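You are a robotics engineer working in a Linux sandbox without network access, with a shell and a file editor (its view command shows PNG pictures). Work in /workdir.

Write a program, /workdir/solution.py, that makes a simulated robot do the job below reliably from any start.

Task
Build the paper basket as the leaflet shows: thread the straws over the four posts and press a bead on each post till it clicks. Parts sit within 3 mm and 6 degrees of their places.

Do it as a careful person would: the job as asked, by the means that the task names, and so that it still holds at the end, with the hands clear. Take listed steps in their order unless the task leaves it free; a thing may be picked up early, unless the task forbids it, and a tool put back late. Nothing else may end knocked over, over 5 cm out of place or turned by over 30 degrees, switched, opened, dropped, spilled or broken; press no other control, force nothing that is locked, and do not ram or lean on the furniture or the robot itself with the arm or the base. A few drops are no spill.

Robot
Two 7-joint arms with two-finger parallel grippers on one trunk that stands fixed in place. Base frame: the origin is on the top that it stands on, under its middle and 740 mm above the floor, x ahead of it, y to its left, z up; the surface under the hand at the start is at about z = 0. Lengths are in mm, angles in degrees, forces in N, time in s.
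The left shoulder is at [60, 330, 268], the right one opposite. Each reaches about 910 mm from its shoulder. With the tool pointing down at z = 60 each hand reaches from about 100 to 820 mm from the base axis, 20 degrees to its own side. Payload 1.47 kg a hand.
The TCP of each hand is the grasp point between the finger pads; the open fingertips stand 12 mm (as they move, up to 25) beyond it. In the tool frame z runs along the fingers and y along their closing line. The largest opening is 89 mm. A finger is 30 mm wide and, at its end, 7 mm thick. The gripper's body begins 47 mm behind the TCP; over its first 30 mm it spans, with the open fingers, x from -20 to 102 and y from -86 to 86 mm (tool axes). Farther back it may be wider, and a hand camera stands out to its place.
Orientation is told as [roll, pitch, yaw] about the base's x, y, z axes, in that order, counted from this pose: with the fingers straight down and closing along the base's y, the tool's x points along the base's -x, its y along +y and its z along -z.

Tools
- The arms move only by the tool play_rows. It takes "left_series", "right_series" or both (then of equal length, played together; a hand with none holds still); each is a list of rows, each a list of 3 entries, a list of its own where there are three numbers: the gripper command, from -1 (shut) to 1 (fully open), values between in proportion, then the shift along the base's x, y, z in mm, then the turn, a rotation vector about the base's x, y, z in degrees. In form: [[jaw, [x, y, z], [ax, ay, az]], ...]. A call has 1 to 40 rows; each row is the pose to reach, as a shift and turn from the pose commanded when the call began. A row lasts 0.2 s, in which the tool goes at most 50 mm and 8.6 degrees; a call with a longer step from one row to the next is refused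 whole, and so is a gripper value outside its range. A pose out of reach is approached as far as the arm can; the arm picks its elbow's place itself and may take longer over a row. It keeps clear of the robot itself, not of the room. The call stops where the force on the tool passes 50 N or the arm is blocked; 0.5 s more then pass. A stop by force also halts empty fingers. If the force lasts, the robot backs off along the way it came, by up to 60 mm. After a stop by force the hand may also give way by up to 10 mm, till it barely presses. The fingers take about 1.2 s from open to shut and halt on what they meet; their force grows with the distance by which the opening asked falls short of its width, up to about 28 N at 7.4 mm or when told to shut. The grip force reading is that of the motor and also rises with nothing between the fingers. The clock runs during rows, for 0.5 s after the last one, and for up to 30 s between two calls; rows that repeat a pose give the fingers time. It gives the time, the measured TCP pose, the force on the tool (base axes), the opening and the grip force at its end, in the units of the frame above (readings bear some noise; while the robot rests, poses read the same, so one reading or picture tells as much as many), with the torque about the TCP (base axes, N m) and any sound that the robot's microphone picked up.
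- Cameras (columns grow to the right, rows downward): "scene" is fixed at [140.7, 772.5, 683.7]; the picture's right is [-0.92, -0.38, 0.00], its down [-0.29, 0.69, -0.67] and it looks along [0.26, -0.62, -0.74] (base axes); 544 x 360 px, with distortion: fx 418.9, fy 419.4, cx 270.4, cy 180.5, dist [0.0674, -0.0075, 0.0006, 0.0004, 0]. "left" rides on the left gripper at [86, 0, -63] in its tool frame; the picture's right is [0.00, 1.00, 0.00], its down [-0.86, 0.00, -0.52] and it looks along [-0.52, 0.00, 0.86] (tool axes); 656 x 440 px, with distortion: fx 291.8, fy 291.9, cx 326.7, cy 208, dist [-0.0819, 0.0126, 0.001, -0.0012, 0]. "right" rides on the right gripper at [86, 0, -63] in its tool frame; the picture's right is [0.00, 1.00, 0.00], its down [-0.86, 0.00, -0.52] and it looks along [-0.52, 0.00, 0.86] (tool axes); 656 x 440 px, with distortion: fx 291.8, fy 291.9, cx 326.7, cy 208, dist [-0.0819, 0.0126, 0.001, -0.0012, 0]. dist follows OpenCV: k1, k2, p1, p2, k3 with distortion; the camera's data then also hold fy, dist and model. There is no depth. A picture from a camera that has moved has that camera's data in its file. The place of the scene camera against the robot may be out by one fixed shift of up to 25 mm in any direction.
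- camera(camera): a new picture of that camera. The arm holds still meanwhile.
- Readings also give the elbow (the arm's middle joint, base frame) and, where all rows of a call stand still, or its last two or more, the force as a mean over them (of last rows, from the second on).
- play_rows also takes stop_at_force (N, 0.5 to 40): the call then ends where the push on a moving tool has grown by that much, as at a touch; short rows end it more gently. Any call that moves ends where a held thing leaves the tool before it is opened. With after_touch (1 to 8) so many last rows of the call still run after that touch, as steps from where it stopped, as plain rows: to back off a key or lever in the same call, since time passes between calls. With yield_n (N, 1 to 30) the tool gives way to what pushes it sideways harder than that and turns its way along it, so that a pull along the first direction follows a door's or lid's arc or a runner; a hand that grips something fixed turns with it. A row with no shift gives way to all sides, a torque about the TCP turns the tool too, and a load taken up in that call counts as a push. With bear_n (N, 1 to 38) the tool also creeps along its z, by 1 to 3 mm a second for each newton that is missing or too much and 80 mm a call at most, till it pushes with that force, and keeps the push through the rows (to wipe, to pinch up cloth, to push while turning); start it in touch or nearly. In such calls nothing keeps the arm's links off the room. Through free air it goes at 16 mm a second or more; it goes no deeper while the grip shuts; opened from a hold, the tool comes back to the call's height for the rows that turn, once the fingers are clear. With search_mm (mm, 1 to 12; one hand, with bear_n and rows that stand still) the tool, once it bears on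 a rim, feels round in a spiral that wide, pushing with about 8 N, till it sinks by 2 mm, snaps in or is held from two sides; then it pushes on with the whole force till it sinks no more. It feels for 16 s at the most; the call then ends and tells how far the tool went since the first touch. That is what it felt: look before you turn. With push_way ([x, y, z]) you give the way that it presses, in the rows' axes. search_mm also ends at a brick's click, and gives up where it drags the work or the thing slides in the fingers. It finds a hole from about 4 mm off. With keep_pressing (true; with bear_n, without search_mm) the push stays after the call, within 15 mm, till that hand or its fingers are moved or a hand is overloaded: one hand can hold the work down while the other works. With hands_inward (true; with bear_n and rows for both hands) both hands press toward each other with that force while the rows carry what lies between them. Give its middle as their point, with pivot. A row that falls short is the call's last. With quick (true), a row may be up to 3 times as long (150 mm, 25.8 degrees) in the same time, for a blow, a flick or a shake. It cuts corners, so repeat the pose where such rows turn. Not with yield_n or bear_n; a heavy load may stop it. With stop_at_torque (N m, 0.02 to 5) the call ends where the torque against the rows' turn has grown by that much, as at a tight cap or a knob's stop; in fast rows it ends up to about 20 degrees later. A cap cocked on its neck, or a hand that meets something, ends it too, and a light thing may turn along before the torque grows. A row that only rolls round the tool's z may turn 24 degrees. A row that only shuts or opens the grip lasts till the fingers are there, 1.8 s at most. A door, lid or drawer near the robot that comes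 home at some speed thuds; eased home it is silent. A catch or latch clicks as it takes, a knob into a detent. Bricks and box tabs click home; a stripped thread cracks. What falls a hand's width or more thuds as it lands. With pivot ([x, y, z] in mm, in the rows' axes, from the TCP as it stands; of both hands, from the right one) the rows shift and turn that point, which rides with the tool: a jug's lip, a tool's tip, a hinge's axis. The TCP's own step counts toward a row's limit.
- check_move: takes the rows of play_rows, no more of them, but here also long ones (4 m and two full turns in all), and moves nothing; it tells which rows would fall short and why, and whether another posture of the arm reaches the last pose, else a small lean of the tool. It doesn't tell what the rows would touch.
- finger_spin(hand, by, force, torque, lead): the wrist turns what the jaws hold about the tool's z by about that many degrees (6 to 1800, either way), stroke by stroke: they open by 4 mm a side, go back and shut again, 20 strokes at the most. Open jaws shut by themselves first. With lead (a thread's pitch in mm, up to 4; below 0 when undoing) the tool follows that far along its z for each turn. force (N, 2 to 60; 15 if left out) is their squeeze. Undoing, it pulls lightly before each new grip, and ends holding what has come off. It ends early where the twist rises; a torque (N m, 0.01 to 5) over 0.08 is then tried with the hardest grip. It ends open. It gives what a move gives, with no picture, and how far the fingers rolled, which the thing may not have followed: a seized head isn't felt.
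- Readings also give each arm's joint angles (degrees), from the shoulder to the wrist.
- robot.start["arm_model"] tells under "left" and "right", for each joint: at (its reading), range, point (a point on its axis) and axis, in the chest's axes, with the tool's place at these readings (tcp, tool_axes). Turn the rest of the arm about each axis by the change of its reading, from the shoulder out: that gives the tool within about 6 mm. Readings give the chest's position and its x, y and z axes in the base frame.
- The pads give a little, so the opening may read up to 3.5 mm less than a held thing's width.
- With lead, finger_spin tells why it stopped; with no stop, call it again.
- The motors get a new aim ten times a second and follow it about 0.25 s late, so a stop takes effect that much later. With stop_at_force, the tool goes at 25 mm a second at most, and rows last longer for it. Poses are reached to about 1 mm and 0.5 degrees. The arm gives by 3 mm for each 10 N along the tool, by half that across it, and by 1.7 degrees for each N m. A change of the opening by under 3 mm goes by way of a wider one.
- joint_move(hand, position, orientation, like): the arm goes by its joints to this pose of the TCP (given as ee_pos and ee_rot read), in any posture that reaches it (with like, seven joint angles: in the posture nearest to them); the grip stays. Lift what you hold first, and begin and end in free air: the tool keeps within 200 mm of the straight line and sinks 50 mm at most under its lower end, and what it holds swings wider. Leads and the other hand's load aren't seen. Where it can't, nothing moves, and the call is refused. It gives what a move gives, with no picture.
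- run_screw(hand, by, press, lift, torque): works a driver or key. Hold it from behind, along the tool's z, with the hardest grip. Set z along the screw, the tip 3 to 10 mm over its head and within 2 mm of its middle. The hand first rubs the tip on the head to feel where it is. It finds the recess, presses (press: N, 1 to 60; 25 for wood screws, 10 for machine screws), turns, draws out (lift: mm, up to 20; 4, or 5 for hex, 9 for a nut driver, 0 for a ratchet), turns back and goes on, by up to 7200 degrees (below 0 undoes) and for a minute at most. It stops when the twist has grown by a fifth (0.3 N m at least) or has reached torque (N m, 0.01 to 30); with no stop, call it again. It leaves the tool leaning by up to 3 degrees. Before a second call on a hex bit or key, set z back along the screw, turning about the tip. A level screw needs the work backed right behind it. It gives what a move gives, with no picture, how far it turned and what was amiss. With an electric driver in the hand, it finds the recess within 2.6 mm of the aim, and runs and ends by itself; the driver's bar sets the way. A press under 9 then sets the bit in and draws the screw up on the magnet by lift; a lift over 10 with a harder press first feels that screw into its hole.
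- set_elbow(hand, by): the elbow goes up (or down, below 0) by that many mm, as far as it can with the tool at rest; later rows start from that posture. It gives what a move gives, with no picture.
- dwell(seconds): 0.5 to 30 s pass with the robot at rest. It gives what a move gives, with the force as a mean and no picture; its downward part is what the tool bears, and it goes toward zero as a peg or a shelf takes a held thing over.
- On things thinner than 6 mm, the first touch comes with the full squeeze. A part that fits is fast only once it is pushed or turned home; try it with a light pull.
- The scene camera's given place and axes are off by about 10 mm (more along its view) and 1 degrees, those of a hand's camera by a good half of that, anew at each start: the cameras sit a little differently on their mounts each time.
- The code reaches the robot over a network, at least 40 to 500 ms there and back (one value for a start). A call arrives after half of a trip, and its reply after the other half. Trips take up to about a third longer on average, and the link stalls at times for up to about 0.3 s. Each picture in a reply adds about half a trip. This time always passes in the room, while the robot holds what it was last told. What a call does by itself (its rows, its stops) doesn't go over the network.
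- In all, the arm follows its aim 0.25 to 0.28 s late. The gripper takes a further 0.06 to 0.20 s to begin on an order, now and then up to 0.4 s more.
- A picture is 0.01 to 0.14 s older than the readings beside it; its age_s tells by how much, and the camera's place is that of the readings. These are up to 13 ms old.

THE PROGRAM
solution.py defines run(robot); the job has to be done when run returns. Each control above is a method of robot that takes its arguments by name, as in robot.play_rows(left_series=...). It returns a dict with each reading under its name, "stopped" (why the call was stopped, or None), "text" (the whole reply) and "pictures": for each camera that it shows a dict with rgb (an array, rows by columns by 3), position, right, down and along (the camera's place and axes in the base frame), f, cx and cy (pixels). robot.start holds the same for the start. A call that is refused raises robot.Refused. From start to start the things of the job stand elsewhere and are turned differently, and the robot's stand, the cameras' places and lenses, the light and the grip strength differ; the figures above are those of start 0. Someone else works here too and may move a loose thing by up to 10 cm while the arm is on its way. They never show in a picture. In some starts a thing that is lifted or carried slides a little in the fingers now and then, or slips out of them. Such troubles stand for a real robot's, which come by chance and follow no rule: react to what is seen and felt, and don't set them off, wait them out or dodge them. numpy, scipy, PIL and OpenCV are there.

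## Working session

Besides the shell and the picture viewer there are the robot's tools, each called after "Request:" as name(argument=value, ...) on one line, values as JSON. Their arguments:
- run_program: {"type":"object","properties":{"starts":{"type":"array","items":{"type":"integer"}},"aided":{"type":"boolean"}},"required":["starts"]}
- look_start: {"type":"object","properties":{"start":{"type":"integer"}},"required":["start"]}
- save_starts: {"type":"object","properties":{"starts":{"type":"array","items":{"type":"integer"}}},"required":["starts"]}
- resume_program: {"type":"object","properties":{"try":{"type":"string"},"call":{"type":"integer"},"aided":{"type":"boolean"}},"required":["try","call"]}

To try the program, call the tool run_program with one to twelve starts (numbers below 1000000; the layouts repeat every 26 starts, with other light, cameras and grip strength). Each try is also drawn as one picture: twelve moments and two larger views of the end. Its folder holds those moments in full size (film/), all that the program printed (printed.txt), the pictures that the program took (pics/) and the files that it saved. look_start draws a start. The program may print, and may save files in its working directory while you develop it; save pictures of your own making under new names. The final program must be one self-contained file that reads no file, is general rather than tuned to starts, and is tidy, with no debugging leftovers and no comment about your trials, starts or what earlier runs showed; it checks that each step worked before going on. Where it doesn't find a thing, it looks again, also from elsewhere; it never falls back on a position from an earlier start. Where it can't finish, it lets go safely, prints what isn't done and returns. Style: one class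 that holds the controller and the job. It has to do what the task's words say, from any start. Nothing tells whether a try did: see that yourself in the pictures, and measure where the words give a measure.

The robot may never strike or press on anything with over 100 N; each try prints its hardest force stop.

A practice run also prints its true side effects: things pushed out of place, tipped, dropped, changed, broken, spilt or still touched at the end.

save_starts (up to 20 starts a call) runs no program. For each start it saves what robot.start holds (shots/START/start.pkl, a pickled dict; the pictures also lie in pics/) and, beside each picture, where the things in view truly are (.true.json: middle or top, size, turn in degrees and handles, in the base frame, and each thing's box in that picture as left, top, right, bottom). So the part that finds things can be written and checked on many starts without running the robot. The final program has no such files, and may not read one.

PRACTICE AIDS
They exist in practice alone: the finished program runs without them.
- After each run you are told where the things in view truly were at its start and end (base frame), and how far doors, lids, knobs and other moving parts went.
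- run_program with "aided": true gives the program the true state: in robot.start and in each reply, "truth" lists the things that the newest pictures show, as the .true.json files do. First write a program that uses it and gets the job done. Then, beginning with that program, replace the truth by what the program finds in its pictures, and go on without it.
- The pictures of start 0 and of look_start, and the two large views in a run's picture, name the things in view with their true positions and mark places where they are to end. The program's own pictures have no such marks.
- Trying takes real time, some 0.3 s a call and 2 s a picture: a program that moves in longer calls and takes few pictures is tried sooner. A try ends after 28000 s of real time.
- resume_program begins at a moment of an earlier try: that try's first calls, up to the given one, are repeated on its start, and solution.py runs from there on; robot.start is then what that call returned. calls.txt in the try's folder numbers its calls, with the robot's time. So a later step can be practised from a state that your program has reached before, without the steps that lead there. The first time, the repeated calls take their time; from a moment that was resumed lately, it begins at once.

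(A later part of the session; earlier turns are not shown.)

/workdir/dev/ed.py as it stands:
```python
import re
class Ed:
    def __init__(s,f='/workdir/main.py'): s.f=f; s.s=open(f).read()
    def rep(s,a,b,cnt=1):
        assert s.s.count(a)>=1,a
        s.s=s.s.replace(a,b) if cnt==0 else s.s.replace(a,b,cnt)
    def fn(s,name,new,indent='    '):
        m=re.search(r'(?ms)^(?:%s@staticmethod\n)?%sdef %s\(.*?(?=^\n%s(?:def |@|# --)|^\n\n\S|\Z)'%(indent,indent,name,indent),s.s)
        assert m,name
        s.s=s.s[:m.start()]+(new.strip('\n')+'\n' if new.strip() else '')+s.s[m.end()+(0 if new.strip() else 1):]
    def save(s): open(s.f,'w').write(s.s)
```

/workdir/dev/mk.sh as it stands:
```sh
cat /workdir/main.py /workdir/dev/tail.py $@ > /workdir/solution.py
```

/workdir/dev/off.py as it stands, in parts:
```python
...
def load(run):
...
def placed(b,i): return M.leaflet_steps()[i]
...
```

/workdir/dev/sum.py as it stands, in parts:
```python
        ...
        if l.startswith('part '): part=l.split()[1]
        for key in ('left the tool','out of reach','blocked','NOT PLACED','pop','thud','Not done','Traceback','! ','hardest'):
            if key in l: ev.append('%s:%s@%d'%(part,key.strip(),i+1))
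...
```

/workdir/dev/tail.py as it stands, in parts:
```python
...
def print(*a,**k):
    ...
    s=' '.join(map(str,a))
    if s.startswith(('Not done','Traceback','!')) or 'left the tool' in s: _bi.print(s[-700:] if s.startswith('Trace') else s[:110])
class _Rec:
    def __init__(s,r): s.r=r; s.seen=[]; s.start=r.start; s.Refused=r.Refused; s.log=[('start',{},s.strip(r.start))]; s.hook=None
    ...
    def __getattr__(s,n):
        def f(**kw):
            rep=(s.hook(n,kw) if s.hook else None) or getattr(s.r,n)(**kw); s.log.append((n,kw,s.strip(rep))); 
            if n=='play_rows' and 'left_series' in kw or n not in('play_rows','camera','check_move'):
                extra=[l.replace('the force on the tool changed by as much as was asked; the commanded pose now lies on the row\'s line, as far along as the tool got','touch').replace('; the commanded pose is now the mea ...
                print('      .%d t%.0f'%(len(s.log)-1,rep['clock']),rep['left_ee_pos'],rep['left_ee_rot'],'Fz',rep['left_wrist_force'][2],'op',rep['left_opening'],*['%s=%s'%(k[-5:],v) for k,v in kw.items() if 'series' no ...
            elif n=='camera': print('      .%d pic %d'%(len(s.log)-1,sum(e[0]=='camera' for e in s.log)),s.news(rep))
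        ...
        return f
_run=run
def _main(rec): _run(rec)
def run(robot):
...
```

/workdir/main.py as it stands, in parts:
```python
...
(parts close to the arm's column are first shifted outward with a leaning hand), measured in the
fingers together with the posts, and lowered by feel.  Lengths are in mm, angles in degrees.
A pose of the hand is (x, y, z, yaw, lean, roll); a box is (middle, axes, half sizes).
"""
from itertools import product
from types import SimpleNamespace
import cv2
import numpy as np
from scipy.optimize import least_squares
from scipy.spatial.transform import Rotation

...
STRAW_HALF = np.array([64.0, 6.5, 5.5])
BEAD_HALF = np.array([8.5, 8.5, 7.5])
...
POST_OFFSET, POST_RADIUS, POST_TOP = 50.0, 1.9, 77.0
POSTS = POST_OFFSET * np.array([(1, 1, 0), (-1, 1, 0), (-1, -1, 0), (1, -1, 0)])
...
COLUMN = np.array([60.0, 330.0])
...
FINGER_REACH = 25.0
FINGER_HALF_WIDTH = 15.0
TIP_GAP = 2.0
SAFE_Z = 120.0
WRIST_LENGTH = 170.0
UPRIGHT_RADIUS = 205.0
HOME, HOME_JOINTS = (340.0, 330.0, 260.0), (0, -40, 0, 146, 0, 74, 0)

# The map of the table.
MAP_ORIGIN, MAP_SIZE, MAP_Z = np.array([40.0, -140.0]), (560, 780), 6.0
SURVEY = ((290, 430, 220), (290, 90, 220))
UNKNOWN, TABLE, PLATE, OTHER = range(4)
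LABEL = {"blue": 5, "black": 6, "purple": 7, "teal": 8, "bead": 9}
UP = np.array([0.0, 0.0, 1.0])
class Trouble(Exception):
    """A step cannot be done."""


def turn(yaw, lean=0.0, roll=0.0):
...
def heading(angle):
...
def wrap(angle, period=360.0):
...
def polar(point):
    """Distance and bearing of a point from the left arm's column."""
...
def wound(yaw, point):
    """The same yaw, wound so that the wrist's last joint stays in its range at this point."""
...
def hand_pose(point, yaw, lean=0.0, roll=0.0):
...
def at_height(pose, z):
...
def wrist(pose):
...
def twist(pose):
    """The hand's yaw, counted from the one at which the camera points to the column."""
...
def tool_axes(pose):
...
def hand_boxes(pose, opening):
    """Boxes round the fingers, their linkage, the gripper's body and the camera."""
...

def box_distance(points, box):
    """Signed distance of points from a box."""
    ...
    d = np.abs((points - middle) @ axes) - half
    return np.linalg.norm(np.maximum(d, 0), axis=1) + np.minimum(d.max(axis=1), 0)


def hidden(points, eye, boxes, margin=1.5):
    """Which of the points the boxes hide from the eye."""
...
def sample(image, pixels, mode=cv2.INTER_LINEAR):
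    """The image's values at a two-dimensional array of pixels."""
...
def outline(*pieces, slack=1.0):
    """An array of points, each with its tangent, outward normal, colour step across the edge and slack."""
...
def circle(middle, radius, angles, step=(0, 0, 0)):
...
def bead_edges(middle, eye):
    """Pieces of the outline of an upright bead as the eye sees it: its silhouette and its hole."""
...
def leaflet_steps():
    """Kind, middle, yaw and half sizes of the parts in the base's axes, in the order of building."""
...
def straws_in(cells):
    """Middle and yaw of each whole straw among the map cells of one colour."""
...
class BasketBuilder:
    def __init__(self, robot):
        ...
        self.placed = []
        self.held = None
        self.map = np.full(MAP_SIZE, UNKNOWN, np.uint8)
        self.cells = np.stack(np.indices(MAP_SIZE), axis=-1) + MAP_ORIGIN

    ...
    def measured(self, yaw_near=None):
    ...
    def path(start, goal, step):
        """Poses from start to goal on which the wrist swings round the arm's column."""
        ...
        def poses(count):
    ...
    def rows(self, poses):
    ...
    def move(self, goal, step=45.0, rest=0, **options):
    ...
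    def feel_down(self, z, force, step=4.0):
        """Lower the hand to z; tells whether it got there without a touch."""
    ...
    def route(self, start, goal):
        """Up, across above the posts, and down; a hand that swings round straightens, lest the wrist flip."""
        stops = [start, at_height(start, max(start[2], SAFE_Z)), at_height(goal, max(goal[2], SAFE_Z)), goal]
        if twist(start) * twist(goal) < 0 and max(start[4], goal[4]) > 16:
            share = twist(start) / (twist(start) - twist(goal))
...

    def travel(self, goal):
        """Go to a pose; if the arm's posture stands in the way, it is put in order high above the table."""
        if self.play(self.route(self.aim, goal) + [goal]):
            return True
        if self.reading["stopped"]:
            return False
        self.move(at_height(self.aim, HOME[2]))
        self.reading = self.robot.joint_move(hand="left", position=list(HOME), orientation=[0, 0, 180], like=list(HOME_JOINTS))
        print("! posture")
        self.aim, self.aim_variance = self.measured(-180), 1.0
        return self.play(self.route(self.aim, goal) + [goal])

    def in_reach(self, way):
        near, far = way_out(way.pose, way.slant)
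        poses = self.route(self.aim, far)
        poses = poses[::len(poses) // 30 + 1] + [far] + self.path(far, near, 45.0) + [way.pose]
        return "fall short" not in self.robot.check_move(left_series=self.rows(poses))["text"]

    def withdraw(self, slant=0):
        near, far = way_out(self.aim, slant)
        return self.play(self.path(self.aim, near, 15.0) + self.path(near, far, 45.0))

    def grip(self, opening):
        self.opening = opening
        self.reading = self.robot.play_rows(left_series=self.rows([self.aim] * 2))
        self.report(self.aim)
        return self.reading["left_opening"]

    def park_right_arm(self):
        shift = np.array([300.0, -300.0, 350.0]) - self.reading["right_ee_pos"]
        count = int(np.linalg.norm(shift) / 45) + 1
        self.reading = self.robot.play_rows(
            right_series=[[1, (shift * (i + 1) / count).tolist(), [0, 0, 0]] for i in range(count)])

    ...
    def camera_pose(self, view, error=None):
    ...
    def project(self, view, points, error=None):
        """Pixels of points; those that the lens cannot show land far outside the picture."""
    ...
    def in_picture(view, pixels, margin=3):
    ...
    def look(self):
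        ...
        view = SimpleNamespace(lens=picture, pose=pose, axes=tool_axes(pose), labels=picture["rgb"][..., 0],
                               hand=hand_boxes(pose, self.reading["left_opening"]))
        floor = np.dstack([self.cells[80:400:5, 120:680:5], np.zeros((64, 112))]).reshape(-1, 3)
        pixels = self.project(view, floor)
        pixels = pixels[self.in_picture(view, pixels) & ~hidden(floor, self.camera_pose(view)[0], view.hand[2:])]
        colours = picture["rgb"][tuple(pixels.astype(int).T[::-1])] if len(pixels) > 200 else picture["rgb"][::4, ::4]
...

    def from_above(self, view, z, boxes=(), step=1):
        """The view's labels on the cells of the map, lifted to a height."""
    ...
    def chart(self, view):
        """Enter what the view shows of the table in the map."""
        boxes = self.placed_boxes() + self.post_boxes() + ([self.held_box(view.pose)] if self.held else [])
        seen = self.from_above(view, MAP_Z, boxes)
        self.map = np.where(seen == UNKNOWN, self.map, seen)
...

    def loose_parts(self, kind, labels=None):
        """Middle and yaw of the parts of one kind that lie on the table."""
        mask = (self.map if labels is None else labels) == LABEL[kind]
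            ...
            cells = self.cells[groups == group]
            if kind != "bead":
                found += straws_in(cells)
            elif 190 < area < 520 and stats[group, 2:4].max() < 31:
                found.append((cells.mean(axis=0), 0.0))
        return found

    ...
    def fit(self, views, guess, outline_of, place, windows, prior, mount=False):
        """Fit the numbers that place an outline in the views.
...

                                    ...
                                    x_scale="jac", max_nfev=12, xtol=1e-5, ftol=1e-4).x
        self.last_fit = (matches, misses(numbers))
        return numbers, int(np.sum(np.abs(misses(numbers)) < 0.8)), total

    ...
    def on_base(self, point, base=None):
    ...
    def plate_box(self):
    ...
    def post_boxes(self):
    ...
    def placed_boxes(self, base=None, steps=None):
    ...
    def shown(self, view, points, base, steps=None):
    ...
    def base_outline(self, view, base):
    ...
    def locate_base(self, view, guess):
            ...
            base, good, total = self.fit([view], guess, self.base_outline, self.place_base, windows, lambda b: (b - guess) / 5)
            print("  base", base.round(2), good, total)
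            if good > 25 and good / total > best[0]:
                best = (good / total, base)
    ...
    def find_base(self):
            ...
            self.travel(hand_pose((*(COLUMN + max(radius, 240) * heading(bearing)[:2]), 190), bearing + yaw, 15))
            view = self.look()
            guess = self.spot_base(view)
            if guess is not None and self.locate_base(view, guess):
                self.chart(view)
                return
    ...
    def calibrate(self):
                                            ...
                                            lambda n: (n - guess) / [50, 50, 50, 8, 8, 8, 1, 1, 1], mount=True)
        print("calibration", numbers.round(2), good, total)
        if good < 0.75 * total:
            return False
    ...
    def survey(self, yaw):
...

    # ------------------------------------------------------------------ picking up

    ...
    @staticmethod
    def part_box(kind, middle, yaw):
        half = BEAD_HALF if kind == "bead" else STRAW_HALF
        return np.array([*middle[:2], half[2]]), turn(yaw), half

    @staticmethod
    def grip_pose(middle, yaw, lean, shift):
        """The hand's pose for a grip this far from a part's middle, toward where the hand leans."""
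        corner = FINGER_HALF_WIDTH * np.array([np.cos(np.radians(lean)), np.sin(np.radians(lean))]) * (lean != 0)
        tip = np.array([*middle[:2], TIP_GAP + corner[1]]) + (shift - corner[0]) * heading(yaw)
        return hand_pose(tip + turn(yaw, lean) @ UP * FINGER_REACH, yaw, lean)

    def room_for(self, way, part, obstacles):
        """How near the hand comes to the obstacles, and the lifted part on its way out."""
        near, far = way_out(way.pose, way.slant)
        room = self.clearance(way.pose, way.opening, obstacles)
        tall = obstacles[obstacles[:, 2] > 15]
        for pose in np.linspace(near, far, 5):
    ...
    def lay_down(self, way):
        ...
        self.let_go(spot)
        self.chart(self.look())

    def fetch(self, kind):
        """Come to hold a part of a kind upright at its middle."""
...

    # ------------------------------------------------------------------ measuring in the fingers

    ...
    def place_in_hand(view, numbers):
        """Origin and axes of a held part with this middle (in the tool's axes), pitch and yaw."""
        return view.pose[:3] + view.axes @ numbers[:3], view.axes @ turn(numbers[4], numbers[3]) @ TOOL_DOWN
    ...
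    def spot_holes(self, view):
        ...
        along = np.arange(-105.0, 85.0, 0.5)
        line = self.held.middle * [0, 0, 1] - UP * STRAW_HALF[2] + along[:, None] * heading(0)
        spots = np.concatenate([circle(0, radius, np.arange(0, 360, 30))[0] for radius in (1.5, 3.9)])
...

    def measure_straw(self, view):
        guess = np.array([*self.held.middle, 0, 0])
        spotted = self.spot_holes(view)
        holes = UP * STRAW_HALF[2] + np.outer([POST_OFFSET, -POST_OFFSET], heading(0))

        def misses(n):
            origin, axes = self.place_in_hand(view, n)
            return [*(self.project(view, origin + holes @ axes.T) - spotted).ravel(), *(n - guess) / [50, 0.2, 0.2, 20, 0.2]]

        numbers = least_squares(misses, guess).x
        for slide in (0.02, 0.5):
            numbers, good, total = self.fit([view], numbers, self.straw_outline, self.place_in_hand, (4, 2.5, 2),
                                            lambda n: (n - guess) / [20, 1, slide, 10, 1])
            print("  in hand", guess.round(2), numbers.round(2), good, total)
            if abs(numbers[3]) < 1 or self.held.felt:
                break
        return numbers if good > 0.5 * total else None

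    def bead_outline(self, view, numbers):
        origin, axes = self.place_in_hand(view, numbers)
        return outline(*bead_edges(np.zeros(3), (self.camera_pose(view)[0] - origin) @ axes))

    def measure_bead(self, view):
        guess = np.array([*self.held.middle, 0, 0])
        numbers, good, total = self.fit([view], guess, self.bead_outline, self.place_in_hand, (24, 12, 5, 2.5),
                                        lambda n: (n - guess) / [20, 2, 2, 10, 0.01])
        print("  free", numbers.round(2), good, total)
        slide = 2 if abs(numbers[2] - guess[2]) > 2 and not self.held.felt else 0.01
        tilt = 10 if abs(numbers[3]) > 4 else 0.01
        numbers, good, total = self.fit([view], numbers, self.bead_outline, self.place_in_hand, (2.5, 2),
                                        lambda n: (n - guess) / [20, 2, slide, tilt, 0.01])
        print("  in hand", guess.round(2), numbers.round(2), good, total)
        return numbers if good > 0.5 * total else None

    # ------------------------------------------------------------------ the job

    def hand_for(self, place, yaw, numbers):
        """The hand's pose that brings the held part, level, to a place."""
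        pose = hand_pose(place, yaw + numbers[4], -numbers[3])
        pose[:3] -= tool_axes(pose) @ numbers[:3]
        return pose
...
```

```bash
cd /workdir && cp main.py dev/main_v3.py && python3 - <<'EOF'
import pickle
for r in ('014_start10','014_start12'):
    log=pickle.load(open('/workdir/runs/%s/log.pkl'%r,'rb'))
    print({str(e[2].get('stopped'))[:90] for e in log})
    print([k for k in log[3][2]])
EOF
cat > dev/edit1.py <<'EOF'
import sys; sys.path.insert(0,'/workdir/dev')
from ed import Ed
e=Ed()
e.rep('''fingers together with the posts, and lowered by feel.  Lengths are in mm, angles in degrees.
A pose of the hand is (x, y, z, yaw, lean, roll); a box is (middle, axes, half sizes).
''','''fingers together with the posts, and lowered by feel.  After any mishap the basket and the table are
looked over, a stray part is put right, and the step is begun anew.

Lengths are in mm, angles in degrees.  A pose of the hand is (x, y, z, yaw, lean, roll); a box is
(middle, axes, half sizes); a part's place in the hand is (x, y, z, pitch, yaw) in the tool's axes.
''')
e.rep('''import numpy as np
from scipy.optimize''','''import numpy as np
from scipy import ndimage
from scipy.optimize''')
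e.rep('''SAFE_Z = 120.0
WRIST_LENGTH = 170.0
UPRIGHT_RADIUS = 205.0
HOME, HOME_JOINTS = (340.0, 330.0, 260.0), (0, -40, 0, 146, 0, 74, 0)
''','''WRIST_LENGTH = 170.0
UPRIGHT_RADIUS = 205.0
SAFE_Z, HIGH_Z = 120.0, 170.0
HOME, HOME_JOINTS = (330.0, 330.0, 300.0), (0, -45, 0, 140, 0, 85, 0)
''')
e.rep('''# The map of the table.
MAP_ORIGIN, MAP_SIZE, MAP_Z = np.array([40.0, -140.0]), (560, 780), 6.0
''','''# The table: the leaflets lean back from its far side, and another kit lies on the right.
LEAFLET_X, OTHER_KIT_Y = 430.0, -45.0
MAP_ORIGIN, MAP_SIZE, MAP_Z = np.array([-40.0, -140.0]), (640, 780), 6.0
''')
e.rep('"""A step cannot be done."""','"""A step did not work."""')
e.fn('way_out','''
def suits_arm(pose):
    """Whether the arm can take a pose without flipping its wrist, and keeps clear of the leaflets in it."""
    place = wrist(pose)
    radius, bearing = polar(place)
    outward = (pose[:3] - place) @ heading(bearing) / WRIST_LENGTH
    return (radius >= UPRIGHT_RADIUS - 15 * pose[4:].any() and abs(twist(pose)) <= 165 and outward < 0.17
            and place[0] - place[2] < LEAFLET_X - 80)


def way_out(pose, slant):
    """The poses by which the hand leaves a place: a little up, then up and back toward where it leans."""
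    near = at_height(pose, pose[2] + 20)
    far = at_height(pose, max(SAFE_Z, near[2] + 1))
    far[:3] += slant * (far[2] - near[2]) * np.tan(np.radians(pose[4])) * heading(pose[3])
    return near, far
''',indent='')
e.rep('''def box_distance(points, box):''','''def part_box(kind, middle, yaw):
    """The box of a part that lies flat on the table."""
    half = BEAD_HALF if kind == "bead" else STRAW_HALF
    return np.array([*middle[:2], half[2]]), turn(yaw), half


def box_yaw(box):
    return np.degrees(np.arctan2(box[1][1, 0], box[1][0, 0]))


def lowest(box):
    middle, axes, half = box
    return middle[2] - np.abs(axes[2]) @ half


def box_distance(points, box):''')
e.rep('''    return np.linalg.norm(np.maximum(d, 0), axis=1) + np.minimum(d.max(axis=1), 0)''','''    return np.linalg.norm(np.maximum(d, 0), axis=-1) + np.minimum(d.max(axis=-1), 0)''')
e.rep('''        self.held = None
        self.map = np.full''','''        self.way = SimpleNamespace(opening=26.0, slant=0)
        self.held = None
        self.clicked = False
        self.left_at = None
        self.bead_axis = None
        self.missed = []
        self.map = np.full''')
e.fn('play','''
    def notice(self, reading):
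        """Take in a reading: a bead may have clicked or sprung off, and a part may have left the fingers."""
        self.reading = reading
        heard = " ".join(line for line in reading["text"].splitlines() if line.startswith("heard"))
        self.clicked = (self.clicked or "snap" in heard) and "pop" not in heard
        if self.held and reading["left_opening"] < self.held.width - 5:
            self.resume_from_here()
            self.left_at = self.aim[:2]
            self.let_go()
            raise Trouble("a part slipped out of the fingers")

    def resume_from_here(self):
        self.aim = self.measured(wound(self.reading["left_ee_rot"][2], self.reading["left_ee_pos"]))
        self.aim_variance = 1.0

    def play(self, poses, **options):
        """Run through the poses; tells whether the hand got to the last one."""
        for first in range(0, len(poses), 40):
            chunk = poses[first:first + 40]
            self.notice(self.robot.play_rows(left_series=self.rows(chunk), **options))
            if self.reading["stopped"] or "out of reach" in self.reading["text"]:
                self.resume_from_here()
                return False
            # Every landing has its own small error, so the commanded pose is estimated over many.
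            noise = min(0.5 + np.linalg.norm(chunk[-1][:3] - self.aim[:3]) / 100, 1.5) ** 2
            gain = self.aim_variance / (self.aim_variance + noise)
            self.aim = chunk[-1].copy()
            self.aim[:3] += gain * (self.reading["left_ee_pos"] - self.aim[:3])
            self.aim_variance = self.aim_variance * (1 - gain) + 0.003
        return True
''')
e.fn('report','')
e.rep('''max(start[4], goal[4]) > 16:''','''np.abs([*start[4:], *goal[4:]]).max() > 16:''')
e.fn('travel','''
    def travel(self, goal):
        """Go to a pose; if the arm's posture stands in the way, that is put in order first."""
        for _ in range(3):
            if self.play(self.route(self.aim, goal) + [goal]):
                return
            if not self.reading["stopped"]:
                self.reset_posture()
            elif "left the tool" not in self.reading["stopped"]:
                break
        raise Trouble("the hand could not get to where it was sent")

    def reset_posture(self):
        """High above the table, bring the elbow back over the column and the wrist to its usual side."""
        self.move(at_height(self.aim, max(self.aim[2], HIGH_Z + 30)))
        self.play(self.route(self.aim, hand_pose(HOME, -180)))
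        for shift in ((0, 0, 0), (40, 0, 120), (0, 120, 200)):
            try:
                self.reading = self.robot.joint_move(hand="left", position=np.add(HOME, shift).tolist(),
                                                     orientation=[0, 0, 180], like=list(HOME_JOINTS))
            except self.robot.Refused:
                continue
            self.resume_from_here()
            return
''')
e.fn('withdraw','''
    def withdraw(self, slant=0):
        near, far = way_out(self.aim, slant)
        self.play(self.path(self.aim, near, 15.0) + self.path(near, far, 45.0))
''')
e.fn('grip','''
    def grip(self, opening):
        self.opening = opening
        self.notice(self.robot.play_rows(left_series=self.rows([self.aim] * 2)))
        return self.reading["left_opening"]

    def let_go(self):
        self.held = None
        self.grip(self.way.opening)
        self.withdraw(self.way.slant)
''')
e.rep('self.cells[80:400:5, 120:680:5]','self.cells[160:480:5, 120:680:5]')
e.rep('''        boxes = self.placed_boxes() + self.post_boxes() + ([self.held_box(view.pose)] if self.held else [])
        seen = self.from_above(view, MAP_Z, boxes)''','''        seen = self.from_above(view, MAP_Z, self.placed_boxes() + self.post_boxes())''')
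e.rep('''                               hand=hand_boxes(pose, self.reading["left_opening"]))
''','''                               hand=hand_boxes(pose, self.reading["left_opening"])[2:])
        if self.held:
            view.hand.append(self.held_box(pose, 1.0))
''')
e.rep('view.hand[2:]','view.hand',0)
e.rep('''        boxes = view.hand + self.placed_boxes(base, steps) + ([self.held_box(view.pose)] if self.held else [])
''','''        boxes = view.hand + self.placed_boxes(base, steps)
''')
e.rep('''"""Middle and yaw of the parts of one kind that lie on the table."""''','''"""The boxes of the parts of one kind that lie on the table."""''')
e.rep('''            if kind != "bead":
                found += straws_in(cells)
            elif 190 < area < 520 and stats[group, 2:4].max() < 31:
                found.append((cells.mean(axis=0), 0.0))
        return found''','''            x, y = cells.mean(axis=0)
            if kind != "bead":
                found += straws_in(cells)
            elif 190 < area < 520 and stats[group, 2:4].max() < 31 and x < LEAFLET_X + 70 and y > OTHER_KIT_Y:
                found.append(((x, y), 0.0))
        return [part_box(kind, middle, yaw) for middle, yaw in found]''')
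e.rep('''        self.last_fit = (matches, misses(numbers))
''','')
e.fn('held_box','''
    def held_box(self, pose, margin=0.0):
        origin, axes = self.place_in_hand(SimpleNamespace(pose=pose, axes=tool_axes(pose)), self.held.place)
        return origin, axes, self.held.half + margin
''')
e.rep('''            print("  base", base.round(2), good, total)
''','')
e.rep('''        print("calibration", numbers.round(2), good, total)
''','')
e.rep('''            view = self.look()
            self.chart(view)

    # ------------------------------------------------------------------ picking''','''            self.chart(self.look())

    # ------------------------------------------------------------------ picking''')
s=e.s
i=s.index('    # ------------------------------------------------------------------ picking up'); j=s.index('    # ------------------------------------------------------------------ measuring in the fingers')
s=s[:i]+'''    # ------------------------------------------------------------------ picking up and laying down

    def obstacles(self, own):
        """Points on everything round a box that is to be gripped; foreign things count as tall."""
        near = np.linalg.norm(self.cells - own[0][:2], axis=-1) < 190
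        points = []
        for mask, size, height in ((self.map > TABLE, 3, 11.0), (self.map == OTHER, 9, 45.0)):
            mask = cv2.morphologyEx((mask & near).astype(np.uint8), cv2.MORPH_OPEN, np.ones((size, size), np.uint8)) > 0
            mask[::2] = mask[:, ::2] = False
            low = np.column_stack([self.cells[mask], np.full(mask.sum(), 11.0)])
            points.append(low[(box_distance(low, own) > 4) & (box_distance(low, self.plate_box()) > 4)] + UP * (height - 11))
        for middle, axes, half in [self.plate_box()] + self.post_boxes() + self.placed_boxes():
            grid = np.meshgrid(*[np.linspace(-h, h, int(h / 3) + 2) for h in half])
            points.append(middle + np.stack(grid, axis=-1).reshape(-1, 3) @ axes.T)
        return np.concatenate(points)

    @staticmethod
    def room_for(way, part, obstacles):
        """How near the hand comes to the obstacles, and a part that is lifted along a slant."""
        room = min(box_distance(obstacles, box).min() for box in hand_boxes(way.pose, way.opening))
        tall = obstacles[obstacles[:, 2] > 15]
        for pose in np.linspace(*way_out(way.pose, way.slant), 5):
            carried = [(part[0] + (pose - way.pose)[:3], *part[1:])] * way.slant
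            room = min(room, *[box_distance(tall, box).min() for box in hand_boxes(pose, way.opening) + carried])
        return room

    @staticmethod
    def grip_pose(part, yaw, lean, shift):
        """The hand's pose for a grip this far from a part's middle, toward where the hand leans."""
        middle, axes, half = part
        tip = middle + shift * np.cross(heading(yaw + 90), axes[:, 2])
        tip[2] = max(tip[2] - half[2], 0) + TIP_GAP
        if lean:
            tip -= FINGER_HALF_WIDTH * turn(yaw, lean)[:, 0]
        return hand_pose(tip + turn(yaw, lean) @ UP * FINGER_REACH, yaw, lean)

    def grip_yaws(self, kind, part):
        if kind != "bead":
            return box_yaw(part) + np.array([0, 180])
        if self.bead_axis is not None:
            return self.bead_axis + np.array([0, 15, -15, 180, 165, 195])
        return self.base[2] + np.arange(0, 360, 15)

    def grips(self, kind, part):
        """Ways to grip a part, the best first; the upright ones at its middle serve for mounting it."""
        obstacles = self.obstacles(part)
        shifts = (0, 9, -9) if kind == "bead" else (0, 25, -25, 50, -50)
        ways = []
        for (lean, slant), shift in product(((0, 0), (20, 0), (35, 1), (35, 0), (50, 1), (50, 0)), shifts):
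            if ways and min(way.cost for way in ways) < 20:
                break
            if lean and shift and kind == "bead":
                continue
            for pose in filter(suits_arm, (self.grip_pose(part, yaw, lean, shift) for yaw in self.grip_yaws(kind, part))):
                cost = (40 * (lean != 0 or shift != 0) + lean / 5 + abs(shift) / 20 - 3 * slant
                        + max(0, 235 - polar(wrist(pose))[0]) / 3 * (lean != 0)
                        + max(0, abs(twist(pose)) - 125) / 3 + abs(pose[3] - self.aim[3]) / 90
                        + 25 * sum(np.abs(pose - other).max() < 7 for other in self.missed))
                for play in (13, 8):
                    way = SimpleNamespace(pose=pose, opening=2 * part[2][1] + play, shift=shift, slant=slant)
                    room = self.room_for(way, part, obstacles)
                    way.cost = cost + 8 * max(0, 3 - room) + 13 - play
                    ways.append(way)
                    if room > 3:
                        break
        return sorted(ways, key=lambda way: way.cost)

    def choose_grip(self, kind, part):
        joints = self.reading["left_joint angles"]
        if abs(joints[2]) > 65 or joints[5] < 0:
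            self.reset_posture()
        self.way = next(filter(self.in_reach, self.grips(kind, part)[:40]), self.way)
        if self.way is None:
            raise Trouble(f"a {kind} part lies out of reach")

    def find(self, kind, goal):
        """The box of the part that was let go last, else of the handiest; the table is searched if the map has none."""
        def handiness(part):
            if self.left_at is not None:
                return -np.linalg.norm(part[0][:2] - self.left_at)
            return min(polar(part[0])[0], 260) - np.linalg.norm(part[0][:2] - goal[:2]) / 5

        for yaw in (None, -90, -270, -180):
            if yaw is not None:
                self.survey(yaw)
            parts = self.loose_parts(kind)
            if parts:
                return max(parts, key=handiness)
        raise Trouble(f"no {kind} part is to be seen")

    def approach(self, kind, part):
        """Come above a loose part and look at it from there; gives its box and the way to grip it."""
        for _ in range(3):
            way = self.choose_grip(kind, part)
            self.opening = way.opening
            self.travel(way_out(way.pose, way.slant)[1])
            view = self.look()
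            if len(self.base_outline(view, self.base)) > 90 and not self.locate_base(view, self.base):
                raise Trouble("the base is not where it was")
            expected = part[0]
            part = min(self.loose_parts(kind, self.chart(view)), key=lambda seen: np.linalg.norm(seen[0] - expected), default=None)
            if part is None:
                self.missed.append(way.pose)
                break
            swing = 0 if kind == "bead" else wrap(box_yaw(part) - way.pose[3], 180)
            if np.linalg.norm(part[0] - expected) < 8 and abs(swing) < 8:
                way.pose = self.grip_pose(part, way.pose[3] + swing, way.pose[4], way.shift)
                return part, way
        raise Trouble(f"a {kind} part is not where it was")

    def take(self, kind, part, way):
        """Go down on a part, grip it and lift it."""
        middle, axes, half = part
        self.way = way
        near = way_out(way.pose, way.slant)[0]
        self.play(self.path(self.aim, near, 15.0) + self.path(near, way.pose, 5.0), stop_at_force=4)
        width = self.grip(0.0) if np.linalg.norm((self.measured() - way.pose)[:3]) < 4 else 0.0
        if not -4.5 < width - 2 * half[1] < 3.5:
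            self.missed.append(way.pose)
            self.let_go()
            raise Trouble(f"the fingers missed a {kind} part")
        pose = self.measured()
        x, _, z = (middle - pose[:3]) @ tool_axes(pose)
        down = -axes[:, 2] @ tool_axes(way.pose)
        place = np.array([x, 0, z, np.degrees(np.arctan2(down[0], down[2])), 0])
        self.held = SimpleNamespace(kind=kind, place=place, half=half, width=width, felt=False)
        self.bead_axis = None
        self.map[box_distance(np.dstack([self.cells, np.full(MAP_SIZE, MAP_Z)]), part) < 5] = TABLE
        self.withdraw(way.slant)

    def fetch(self, kind, goal):
        """Come to hold a part of a kind upright at its middle."""
        for _ in range(4):
            self.take(kind, *self.approach(kind, self.find(kind, goal)))
            if self.way.pose[4] == 0 and self.way.shift == 0:
                return
            self.lay_down()
        raise Trouble(f"no {kind} part could be gripped upright")

    def gripped_sideways(self):
        """Whether the fingers close along the held part's holes, as its width tells."""
        return self.held.width < self.held.half[1] + self.held.half[2] - 0.3

    def resting_pose(self, point, yaw, roll):
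        """The hand's pose with the held part over a point, as level as can be, and all but on the table."""
        lean = np.clip(wrap(-self.held.place[3] - 25, 180) + 25, -20, 65)
        pose = hand_pose((*point, 0), yaw, lean, roll)
        part = self.held_box(pose)
        drop = min(lowest(part), *[lowest(box) - 1.5 for box in hand_boxes(pose, self.way.opening)])
        pose[:3] += [*(point - part[0][:2]), -drop]
        return pose

    def free_spots(self):
        """Ways to lay the held part down so that it can be gripped upright, the nearest first."""
        bead, start = self.held.kind == "bead", self.aim
        room = cv2.distanceTransform((cv2.medianBlur(self.map, 5) == TABLE).astype(np.uint8), cv2.DIST_L2, 3)
        room[(self.cells[..., 0] > LEAFLET_X - 15) | (self.cells[..., 1] < OTHER_KIT_Y + 15)] = 0
        along = np.linspace(-1, 1, 9)[:, None] * (0 if bead else 62)
        rolls = (40, -40) if not bead and self.gripped_sideways() and abs(self.held.place[3]) < 20 else (0,)
        spots = []
        for radius, bearing in product(UPRIGHT_RADIUS + np.arange(25, 140, 15), range(-80, 65, 5)):
            point = COLUMN + radius * heading(bearing)[:2]
            for yaw in start[3] + np.arange(-160, 181, 20):
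                cells = (point + along * heading(yaw)[:2] - MAP_ORIGIN).astype(int)
                gap = room[tuple(cells.T)].min() if (cells < MAP_SIZE).all() else 0
                if gap > 16:
                    cost = np.linalg.norm(point - start[:2]) + abs(wound(yaw, point) - start[3]) + 10 * max(0, 34 - gap)
                    spots.append((cost, point, yaw))
        for (_, point, yaw), roll in product(sorted(spots, key=lambda spot: spot[0])[:1500], rolls):
            way = SimpleNamespace(pose=self.resting_pose(point, yaw, roll), opening=self.way.opening, slant=0)
            if suits_arm(way.pose) and (twist(start) * twist(way.pose) > 0 or start[4] < 16):
                part = self.held_box(way.pose)
                if self.room_for(way, part, self.obstacles(part)) > 5:
                    yield way

    def lay_down(self):
        """Put the held part on a free spot of the table; one that has tipped over is set right on the way."""
        way = next(filter(self.in_reach, islice(self.free_spots(), 40)), None)
        if way is None:
            raise Trouble("there is no free spot on the table")
        level = max(SAFE_Z, self.aim[2], self.aim[2] + POST_TOP + 12 - lowest(self.held_box(self.aim)))
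        if level > self.aim[2] + 5:
            self.move(at_height(self.aim, level))
        self.travel(at_height(way.pose, level))
        self.way, self.left_at = way, self.held_box(way.pose)[0][:2]
        self.feel_down(way.pose[2] - 3, 3, 8.0)
        if self.held.kind == "bead" and self.gripped_sideways():
            self.bead_axis = way.pose[3] + 90
        self.let_go()
        self.chart(self.look())

'''+s[j:]
i=s.index('    def measure_straw(self, view):')
s=s[:i]+'''    def measure_straw(self, view):
        """The held straw's place in the hand, or None; its depth is taken as gripped unless it shows to have slid."""
        guess = self.held.place
        spotted = self.spot_holes(view)
        holes = UP * STRAW_HALF[2] + np.outer([POST_OFFSET, -POST_OFFSET], heading(0))

        def misses(n):
            origin, axes = self.place_in_hand(view, n)
            return [*(self.project(view, origin + holes @ axes.T) - spotted).ravel(), *(n - guess) / [50, 0.2, 0.2, 20, 0.2]]

        numbers = least_squares(misses, guess).x
        for slide in (0.02, 0.5):
            numbers, good, total = self.fit([view], numbers, self.straw_outline, self.place_in_hand, (4, 2.5, 2),
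                                            lambda n: (n - guess) / [20, 1, slide, 10, 1])
            if abs(numbers[3]) < 1 or self.held.felt:
                break
        return numbers if good > 0.55 * total else None

    def bead_outline(self, view, numbers):
        origin, axes = self.place_in_hand(view, numbers)
        return outline(*bead_edges(np.zeros(3), (self.camera_pose(view)[0] - origin) @ axes))

    def measure_bead(self, view):
        """The held bead's place in the hand, or None; it may be held at any pitch."""
        def fitted(start, guess, windows, slide, tilt):
            numbers, good, total = self.fit([view], start, self.bead_outline, self.place_in_hand, windows,
                                            lambda n: (n - guess) / [20, 2, slide, tilt, 0.01])
            return numbers, good / total

        guess = self.held.place
        starts = [guess + [0, 0, 0, pitch, 0] for pitch in (0, 45, 90, -45)]
        numbers, share = max((fitted(start, start, (24, 12, 5, 2.5), 2, 10) for start in starts), key=lambda fit: fit[1])
        if abs(numbers[3]) < 15:
            slid = abs(numbers[2] - guess[2]) > 2.5 and not self.held.felt
            numbers = fitted(numbers, guess, (2.5, 2), 2 if slid else 0.01, 10 if abs(numbers[3]) > 4 else 0.01)[0]
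        return numbers if share > 0.65 else None

    # ------------------------------------------------------------------ mounting

    @staticmethod
    def hand_for(place, yaw, numbers):
        """The hand's pose that brings the held part, level, to a place."""
        pose = hand_pose(place, yaw + numbers[4], -numbers[3])
        pose[:3] -= tool_axes(pose) @ numbers[:3]
        return pose

    def hover(self, step):
        """The hand's pose for measuring a part together with its posts, and its yaw against the base.

        A bead is held just outside the basket, where the camera sees it against the bare table.
        """
        if step.kind == "bead":
            own_yaw = 180.0 * (step.middle[0] < 0)
            point = self.on_base(step.middle * [1.6, 0.4, 0])
        else:
            point = self.on_base(step.middle * 0.74)
            own_yaw = min(step.yaw, step.yaw + 180, key=lambda own: self.strain(point, self.base[2] + own))
        return hand_pose((*point[:2], SAFE_Z), self.base[2] + own_yaw), own_yaw

    def strain(self, point, yaw):
        yaw = wound(yaw, point)
        return max(abs(yaw - polar(point)[1] + 180), 115) + abs(yaw - self.aim[3]) / 20

    def press(self, step, z):
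        """Press a part down, a bead ever harder till it clicks; tells whether it is home, as it is at about z."""
        bead = step.kind == "bead"
        for force in (3, 6, 10, 14) if bead else (5,):
            touched = not self.feel_down(z - 2.5 - 0.3 * force, force, 1.5 if bead else 4.0)
            height = self.measured()[2] - z
            if bead and self.clicked:
                return True
            if not -5 < height < 4:
                break
        return touched and abs(height) < 3.5

    def mount(self, step):
        """Bring the held part down over its posts; tells whether it came to its place."""
        for nudge in (0, 0, 1.3, -1.3):
            pose, own_yaw = self.hover(step)
            self.travel(pose)
            view = self.look()
            if not self.locate_base(view, self.base):
                self.find_base()
                if polar(self.base)[0] < UPRIGHT_RADIUS + POST_OFFSET:
                    raise Trouble("the base stands too near the arm")
                continue
            numbers = self.measure_bead(view) if step.kind == "bead" else self.measure_straw(view)
            if numbers is None:
                break
            if abs(numbers[3]) > 12 or abs(numbers[0]) > 22:
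                self.held.place = numbers
                break
            seat = self.hand_for(self.on_base(step.middle), self.base[2] + own_yaw, numbers + [nudge, 0, 0, 0, 0])
            tips = seat[2] + POST_TOP - step.middle[2] + step.half[2]
            above = at_height(seat, max(SAFE_Z, tips + 4))
            self.play(self.path(self.aim, above, 20.0) + list(np.linspace(above, at_height(seat, tips + 4), 3)[1:]))
            entered = step.kind == "bead" or self.move(at_height(seat, tips - 14), 2.0, stop_at_force=3)
            if entered and self.press(step, seat[2]):
                return True
            lower = self.measured()[2] - tips + 0.5
            if abs(lower) < 4:
                self.held.place[:3] = numbers[:3] + UP * lower * (abs(lower) > 1.2)
                self.held.felt = True
        self.move(at_height(self.aim, HIGH_Z))
        return False

    def colour_share(self, view, step):
        """How much of the top of a part's place shows the part's colour; of a straw, the worse half counts."""
        if step.kind == "bead":
            patches = [circle(0, 5.0, np.arange(0, 360, 20))[0]]
        else:
            patches = [np.array([(end * along, across, 0) for along in range(12, 45, 4) for across in (-2.5, 2.5)]) for end in (-1, 1)]
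        shares = []
        for patch in patches:
            points = step.middle + UP * step.half[2] + patch @ turn(step.yaw).T
            points = points[self.shown(view, points, self.base, [])]
            pixels = self.project(view, self.on_base(np.zeros(3)) + points @ turn(self.base[2]).T)
            if len(points) > 5:
                shares.append(np.mean(sample(view.labels, pixels[None], cv2.INTER_NEAREST) == LABEL[step.kind]))
        return min(shares, default=0.0)

    def confirm(self, step):
        """Whether a part that was just let go shows in its place, and a bead has clicked."""
        view = self.look()
        self.placed.append(step)
        located = self.locate_base(view, self.base)
        self.placed.pop()
        return located and self.colour_share(view, step) > 0.65 and (step.kind != "bead" or self.clicked)

    # ------------------------------------------------------------------ putting things right

    def draw_base_out(self):
        """If the base stands too near the arm's column, draw it outward by its farthest post."""
        radius, bearing = polar(self.base)
        lack = UPRIGHT_RADIUS + POST_OFFSET - radius
        if lack <= 0:
            return
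        post = max((self.on_base(post) for post in POSTS), key=lambda place: polar(place)[0])
        self.way = SimpleNamespace(opening=32.0, slant=0)
        self.opening = self.way.opening
        self.travel(hand_pose((*post[:2], SAFE_Z), bearing - 180))
        if self.feel_down(POST_TOP - 11 + FINGER_REACH, 4):
            self.grip(0.0)
            self.move(self.aim + [*(lack + 15) * heading(bearing), 0, 0, 0], 5.0, stop_at_force=10)
        self.let_go()
        self.find_base()

    def look_round(self):
        radius, bearing = polar(self.base)
        views = []
        for yaw in bearing - np.arange(40, 321, 70):
            self.travel(hand_pose((*(self.base[:2] - 15 * heading(yaw)[:2]), HIGH_Z), yaw))
            views.append(self.look())
            self.chart(views[-1])
        return views

    def spot_stray(self, kind, views):
        """The box of a part that lies on or against the basket, or None: the space that all views show in its colour."""
        grid = np.moveaxis(np.mgrid[-150:151:3, -150:151:3, -15:136:3], 0, -1) + self.on_base(np.zeros(3))
        pixels = [self.project(view, grid.reshape(len(grid), -1, 3)) for view in views]
        inside = [self.in_picture(view, at).reshape(grid.shape[:3]) for view, at in zip(views, pixels)]
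        coloured = [(sample(view.labels, at, cv2.INTER_NEAREST) == LABEL[kind]).reshape(grid.shape[:3]) for view, at in zip(views, pixels)]
        solid = np.sum(coloured, axis=0) >= 2
        points, score = grid[solid], 0
        alike = self.placed_boxes(steps=[step for step in self.placed if step.kind == kind])
        for view, in_view, shows in zip(views, inside, coloured):
            eye = self.camera_pose(view)[0]
            plain = in_view[solid] & ~hidden(points, eye, view.hand + self.placed_boxes() + self.post_boxes())
            telling = ~hidden(2 * points - eye, eye, alike, 2.5)
            score = score + plain * np.where(shows[solid], telling, -2)
        solid[solid] = score >= 2
        groups, count = ndimage.label(ndimage.binary_dilation(solid, iterations=2))
        half = BEAD_HALF if kind == "bead" else STRAW_HALF
        plate = self.plate_box()
        for points in sorted((grid[solid & (groups == group + 1)] for group in range(count)), key=len, reverse=True):
            if 27 * len(points) < 2 * half.prod() or box_distance(points * [1, 1, 0], plate).min() > 3:
                continue
            middle = points.mean(axis=0)
            if kind == "bead":
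                return middle, np.eye(3), half
            axis = np.linalg.eigh(np.cov(points.T))[1][:, 2]
            middle += axis * np.mean(np.percentile((points - middle) @ axis, [1, 99]))
            return middle, turn(np.degrees(np.arctan2(axis[1], axis[0])), -np.degrees(np.arcsin(axis[2]))), half
        return None

    def on_posts(self, part, step):
        """Whether a part hangs on the posts of a step."""
        middle, axes, half = self.placed_boxes(steps=[step])[0]
        offset = np.abs((part[0] - middle) @ axes)
        if step.kind == "bead":
            return np.hypot(*offset[:2]) < 7 and offset[2] < 20
        return offset[0] < 12 and offset[1] + POST_OFFSET * abs(part[1][:, 0] @ axes[:, 1]) < 5 and abs(part[1][2, 0]) < 0.2

    def tamp(self, step):
        """Press a part that hangs on its posts home with the shut fingers; tells whether it is home."""
        top = self.on_base(step.middle + UP * (step.half[2] + FINGER_REACH))
        self.opening = 0.0
        self.travel(hand_pose((*top[:2], HIGH_Z), self.hover(step)[0][3]))
        self.move(at_height(self.aim, SAFE_Z))
        home = self.press(step, top[2])
        self.withdraw()
        self.opening = self.way.opening
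        return home

    def put_right(self, step):
        """Look the basket and the table over and clear a stray part away; tells whether the step's part is in its place."""
        self.move(at_height(self.aim, max(self.aim[2], HIGH_Z)))
        self.find_base()
        self.draw_base_out()
        part = self.spot_stray(step.kind, self.look_round())
        if part is not None and self.on_posts(part, step):
            if self.tamp(step):
                return True
            if step.kind == "bead":
                raise Trouble("a bead sticks on its post")
        if part is not None:
            way = self.choose_grip(step.kind, part)
            self.opening = way.opening
            self.travel(at_height(way_out(way.pose, way.slant)[1], HIGH_Z))
            self.take(step.kind, part, way)
            self.lay_down()
        self.survey(-90)
        return False

    # ------------------------------------------------------------------ the job

    def add(self, step):
        """Put one part in its place, trying anew after every mishap."""
        self.clicked, self.left_at, self.missed = False, None, []
        mishap = None
        for _ in range(14):
            try:
                if self.held:
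                    self.lay_down()
                if mishap and self.put_right(step):
                    return
                mishap = None
                self.fetch(step.kind, self.hover(step)[0])
                if self.mount(step):
                    self.let_go()
                    if self.confirm(step):
                        return
                    raise Trouble(f"a {step.kind} part does not show in its place")
            except (Trouble, self.robot.Refused) as trouble:
                mishap = trouble
        raise Trouble(mishap or f"a {step.kind} part does not go over its posts")

    def clear_away(self):
        """End with the hand empty and away from the basket."""
        for _ in range(2):
            try:
                if self.held:
                    self.lay_down()
                self.travel(hand_pose(HOME, -90))
                return
            except (Trouble, self.robot.Refused):
                if self.held:
                    self.held = None
                    self.feel_down(FINGER_REACH + TIP_GAP, 3)
                    self.let_go()

    def build(self):
        steps = leaflet_steps()
        try:
            self.park_right_arm()
            self.opening = self.way.opening
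            if not any(self.calibrate() for _ in range(3)):
                raise Trouble("the base was not found")
            self.draw_base_out()
            for step in steps:
                self.add(step)
                self.placed.append(step)
        except (Trouble, self.robot.Refused) as trouble:
            print(f"Not done: {trouble}. Still to be mounted: {', '.join(step.kind for step in steps[len(self.placed):])}.")
        self.clear_away()


def run(robot):
    BasketBuilder(robot).build()
'''
e.s=s
e.rep('from itertools import product','from itertools import islice, product')
e.rep('''        self.way = next(filter(self.in_reach, self.grips(kind, part)[:40]), self.way)
        if self.way is None:
            raise Trouble(f"a {kind} part lies out of reach")
''','''        way = next(filter(self.in_reach, self.grips(kind, part)[:40]), None)
        if way is None:
            raise Trouble(f"a {kind} part lies out of reach")
        return way
''')
e.rep('line = self.held.middle * [0, 0, 1] - UP * STRAW_HALF[2] + along','line = UP * (self.held.place[2] - STRAW_HALF[2]) + along')
e.rep('''"""Origin and axes of a held part with this middle (in the tool's axes), pitch and yaw."""''','''"""Origin and axes of a part that has this place in the hand."""''')
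e.save()
EOF
python3 dev/edit1.py && python3 -c "import main" && grep -n "print\|def let_go" main.py; python3 -m pyflakes main.py 2>&1 | head
```

```text
{'stopped in row 15 (left hand): the force on the tool changed by as much as was asked; the ', 'stopped in row 13 (left hand): the force on the tool changed by as much as was asked; the ', 'stopped in row 10 (left hand): the force on the tool changed by as much as was asked; the ', 'None', 'stopped in row 6 (left hand): the force on the tool changed by as much as was asked; the c', 'stopped in row 1 (left hand): the held thing left the tool; the commanded pose is now the ', 'stopped in row 12 (left hand): the force on the tool changed by as much as was asked; the ', 'stopped in row 7 (left hand): the force on the tool changed by as much as was asked; the c', 'stopped in row 14 (left hand): the force on the tool changed by as much as was asked; the ', 'stopped in row 4 (left hand): the force on the tool changed by as much as was asked; the c'}
['stopped', 'text', 'taken', 'truth', 'pictures']
{'stopped in row 15 (left hand): the force on the tool changed by as much as was asked; the ', 'stopped in row 13 (left hand): the force on the tool changed by as much as was asked; the ', 'stopped in row 10 (left hand): the force on the tool changed by as much as was asked; the ', 'None', 'stopped in row 6 (left hand): the force on the tool changed by as much as was asked; the c', 'stopped in row 12 (left hand): the force on the tool changed by as much as was asked; the '}
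['stopped', 'text', 'taken', 'truth', 'pictures']
388:    def let_go(self):
1165:            print(f"Not done: {trouble}. Still to be mounted: {', '.join(step.kind for step in steps[len(self.placed):])}.")
python3.13: No module named pyflakes
```

```bash
cd /workdir && python3 - <<'EOF'
s=open('dev/tail.py').read()
s=s.replace("_run=run\n",'''def _wrap(name,before=None,after=None):
    f=getattr(BasketBuilder,name)
    def g(self,*a,**k):
        if before: before(self,*a)
        r=f(self,*a,**k)
        if after: after(self,r,*a)
        return r
    setattr(BasketBuilder,name,g)
_R=lambda x,n=1: None if x is None else np.round(x,n)
_now=[0]
def _tinit(s,*a): Exception.__init__(s,*a); print('! part %d:'%_now[0],*a)
Trouble.__init__=_tinit
def _part(b,step): _now[0]=len(b.placed); print('part',len(b.placed))
_wrap('add',_part)
_wrap('calibrate',None,lambda b,r: print('calibration',_R(np.r_[b.base if b.base is not None else [0,0,0],b.mount_error],2),r))
def _fit(b,r,views,guess,of,*a): b.shares=getattr(b,'shares',[])+['%d/%d'%r[1:]+('@%.0f'%r[0][3] if len(guess)==5 else '')]
_wrap('fit',None,_fit)
def _clr(b,*a): b.shares=[]
_wrap('locate_base',_clr,lambda b,r,*a: print('  base',r,_R(b.base),*b.shares))
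for _n in ('measure_bead','measure_straw'): _wrap(_n,_clr,lambda b,r,v: print('  in hand',_R(b.held.place),_R(r),*b.shares))
_wrap('take',lambda b,k,p,w: print('  take',k,_R(p[0]),_R(box_yaw(p)),'grip',_R(w.pose),'shift',w.shift,'op',w.opening,'slant',w.slant,'cost',_R(w.cost)))
_wrap('lay_down',lambda b: print('  LAY DOWN',_R(b.held.place),b.held.width))
_wrap('reset_posture',lambda b: print('  posture',b.reading['left_joint angles']),lambda b,r: print('  posture now',b.reading['left_joint angles']))
_wrap('press',None,lambda b,r,s,z: print('  pressed',r,_R(b.measured()[2]-z)))
_wrap('mount',None,lambda b,r,s: r or print('! part %d: not mounted'%_now[0]))
_wrap('colour_share',None,lambda b,r,*a: print('  share',_R(r,2)))
_wrap('spot_stray',None,lambda b,r,*a: print('  stray',r and (_R(r[0]),_R(box_yaw(r)),_R(np.degrees(np.arcsin(r[1][2,0]))))))
_run=run
''')
s=s.replace("if s.startswith(('Not done','Traceback','!')) or 'left the tool' in s:","if s.startswith(('Not done','Traceback','!')):")
s=s.replace("if n=='play_rows' and 'left_series' in kw or n not in","if n=='play_rows' and 'left_series' in kw or n not in").replace("for k,v in kw.items() if 'series' not in k]","for k,v in kw.items() if 'series' not in k and k!='like']")
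open('dev/tail.py','w').write(s)
s=open('dev/sum.py').read()
s=s.replace("('left the tool','out of reach','blocked','NOT PLACED','pop','thud','Not done','Traceback','! ','hardest')","('out of reach','pressed False','pop','thud','Not done','Traceback','! ','hardest','posture [','base False','LAY DOWN')")
s=s.replace("ev[:14]","ev[:24]")
open('dev/sum.py','w').write(s)
EOF
sh dev/mk.sh && python3 -c "import solution" && rm -f log.txt
```

```text
(no output)
```

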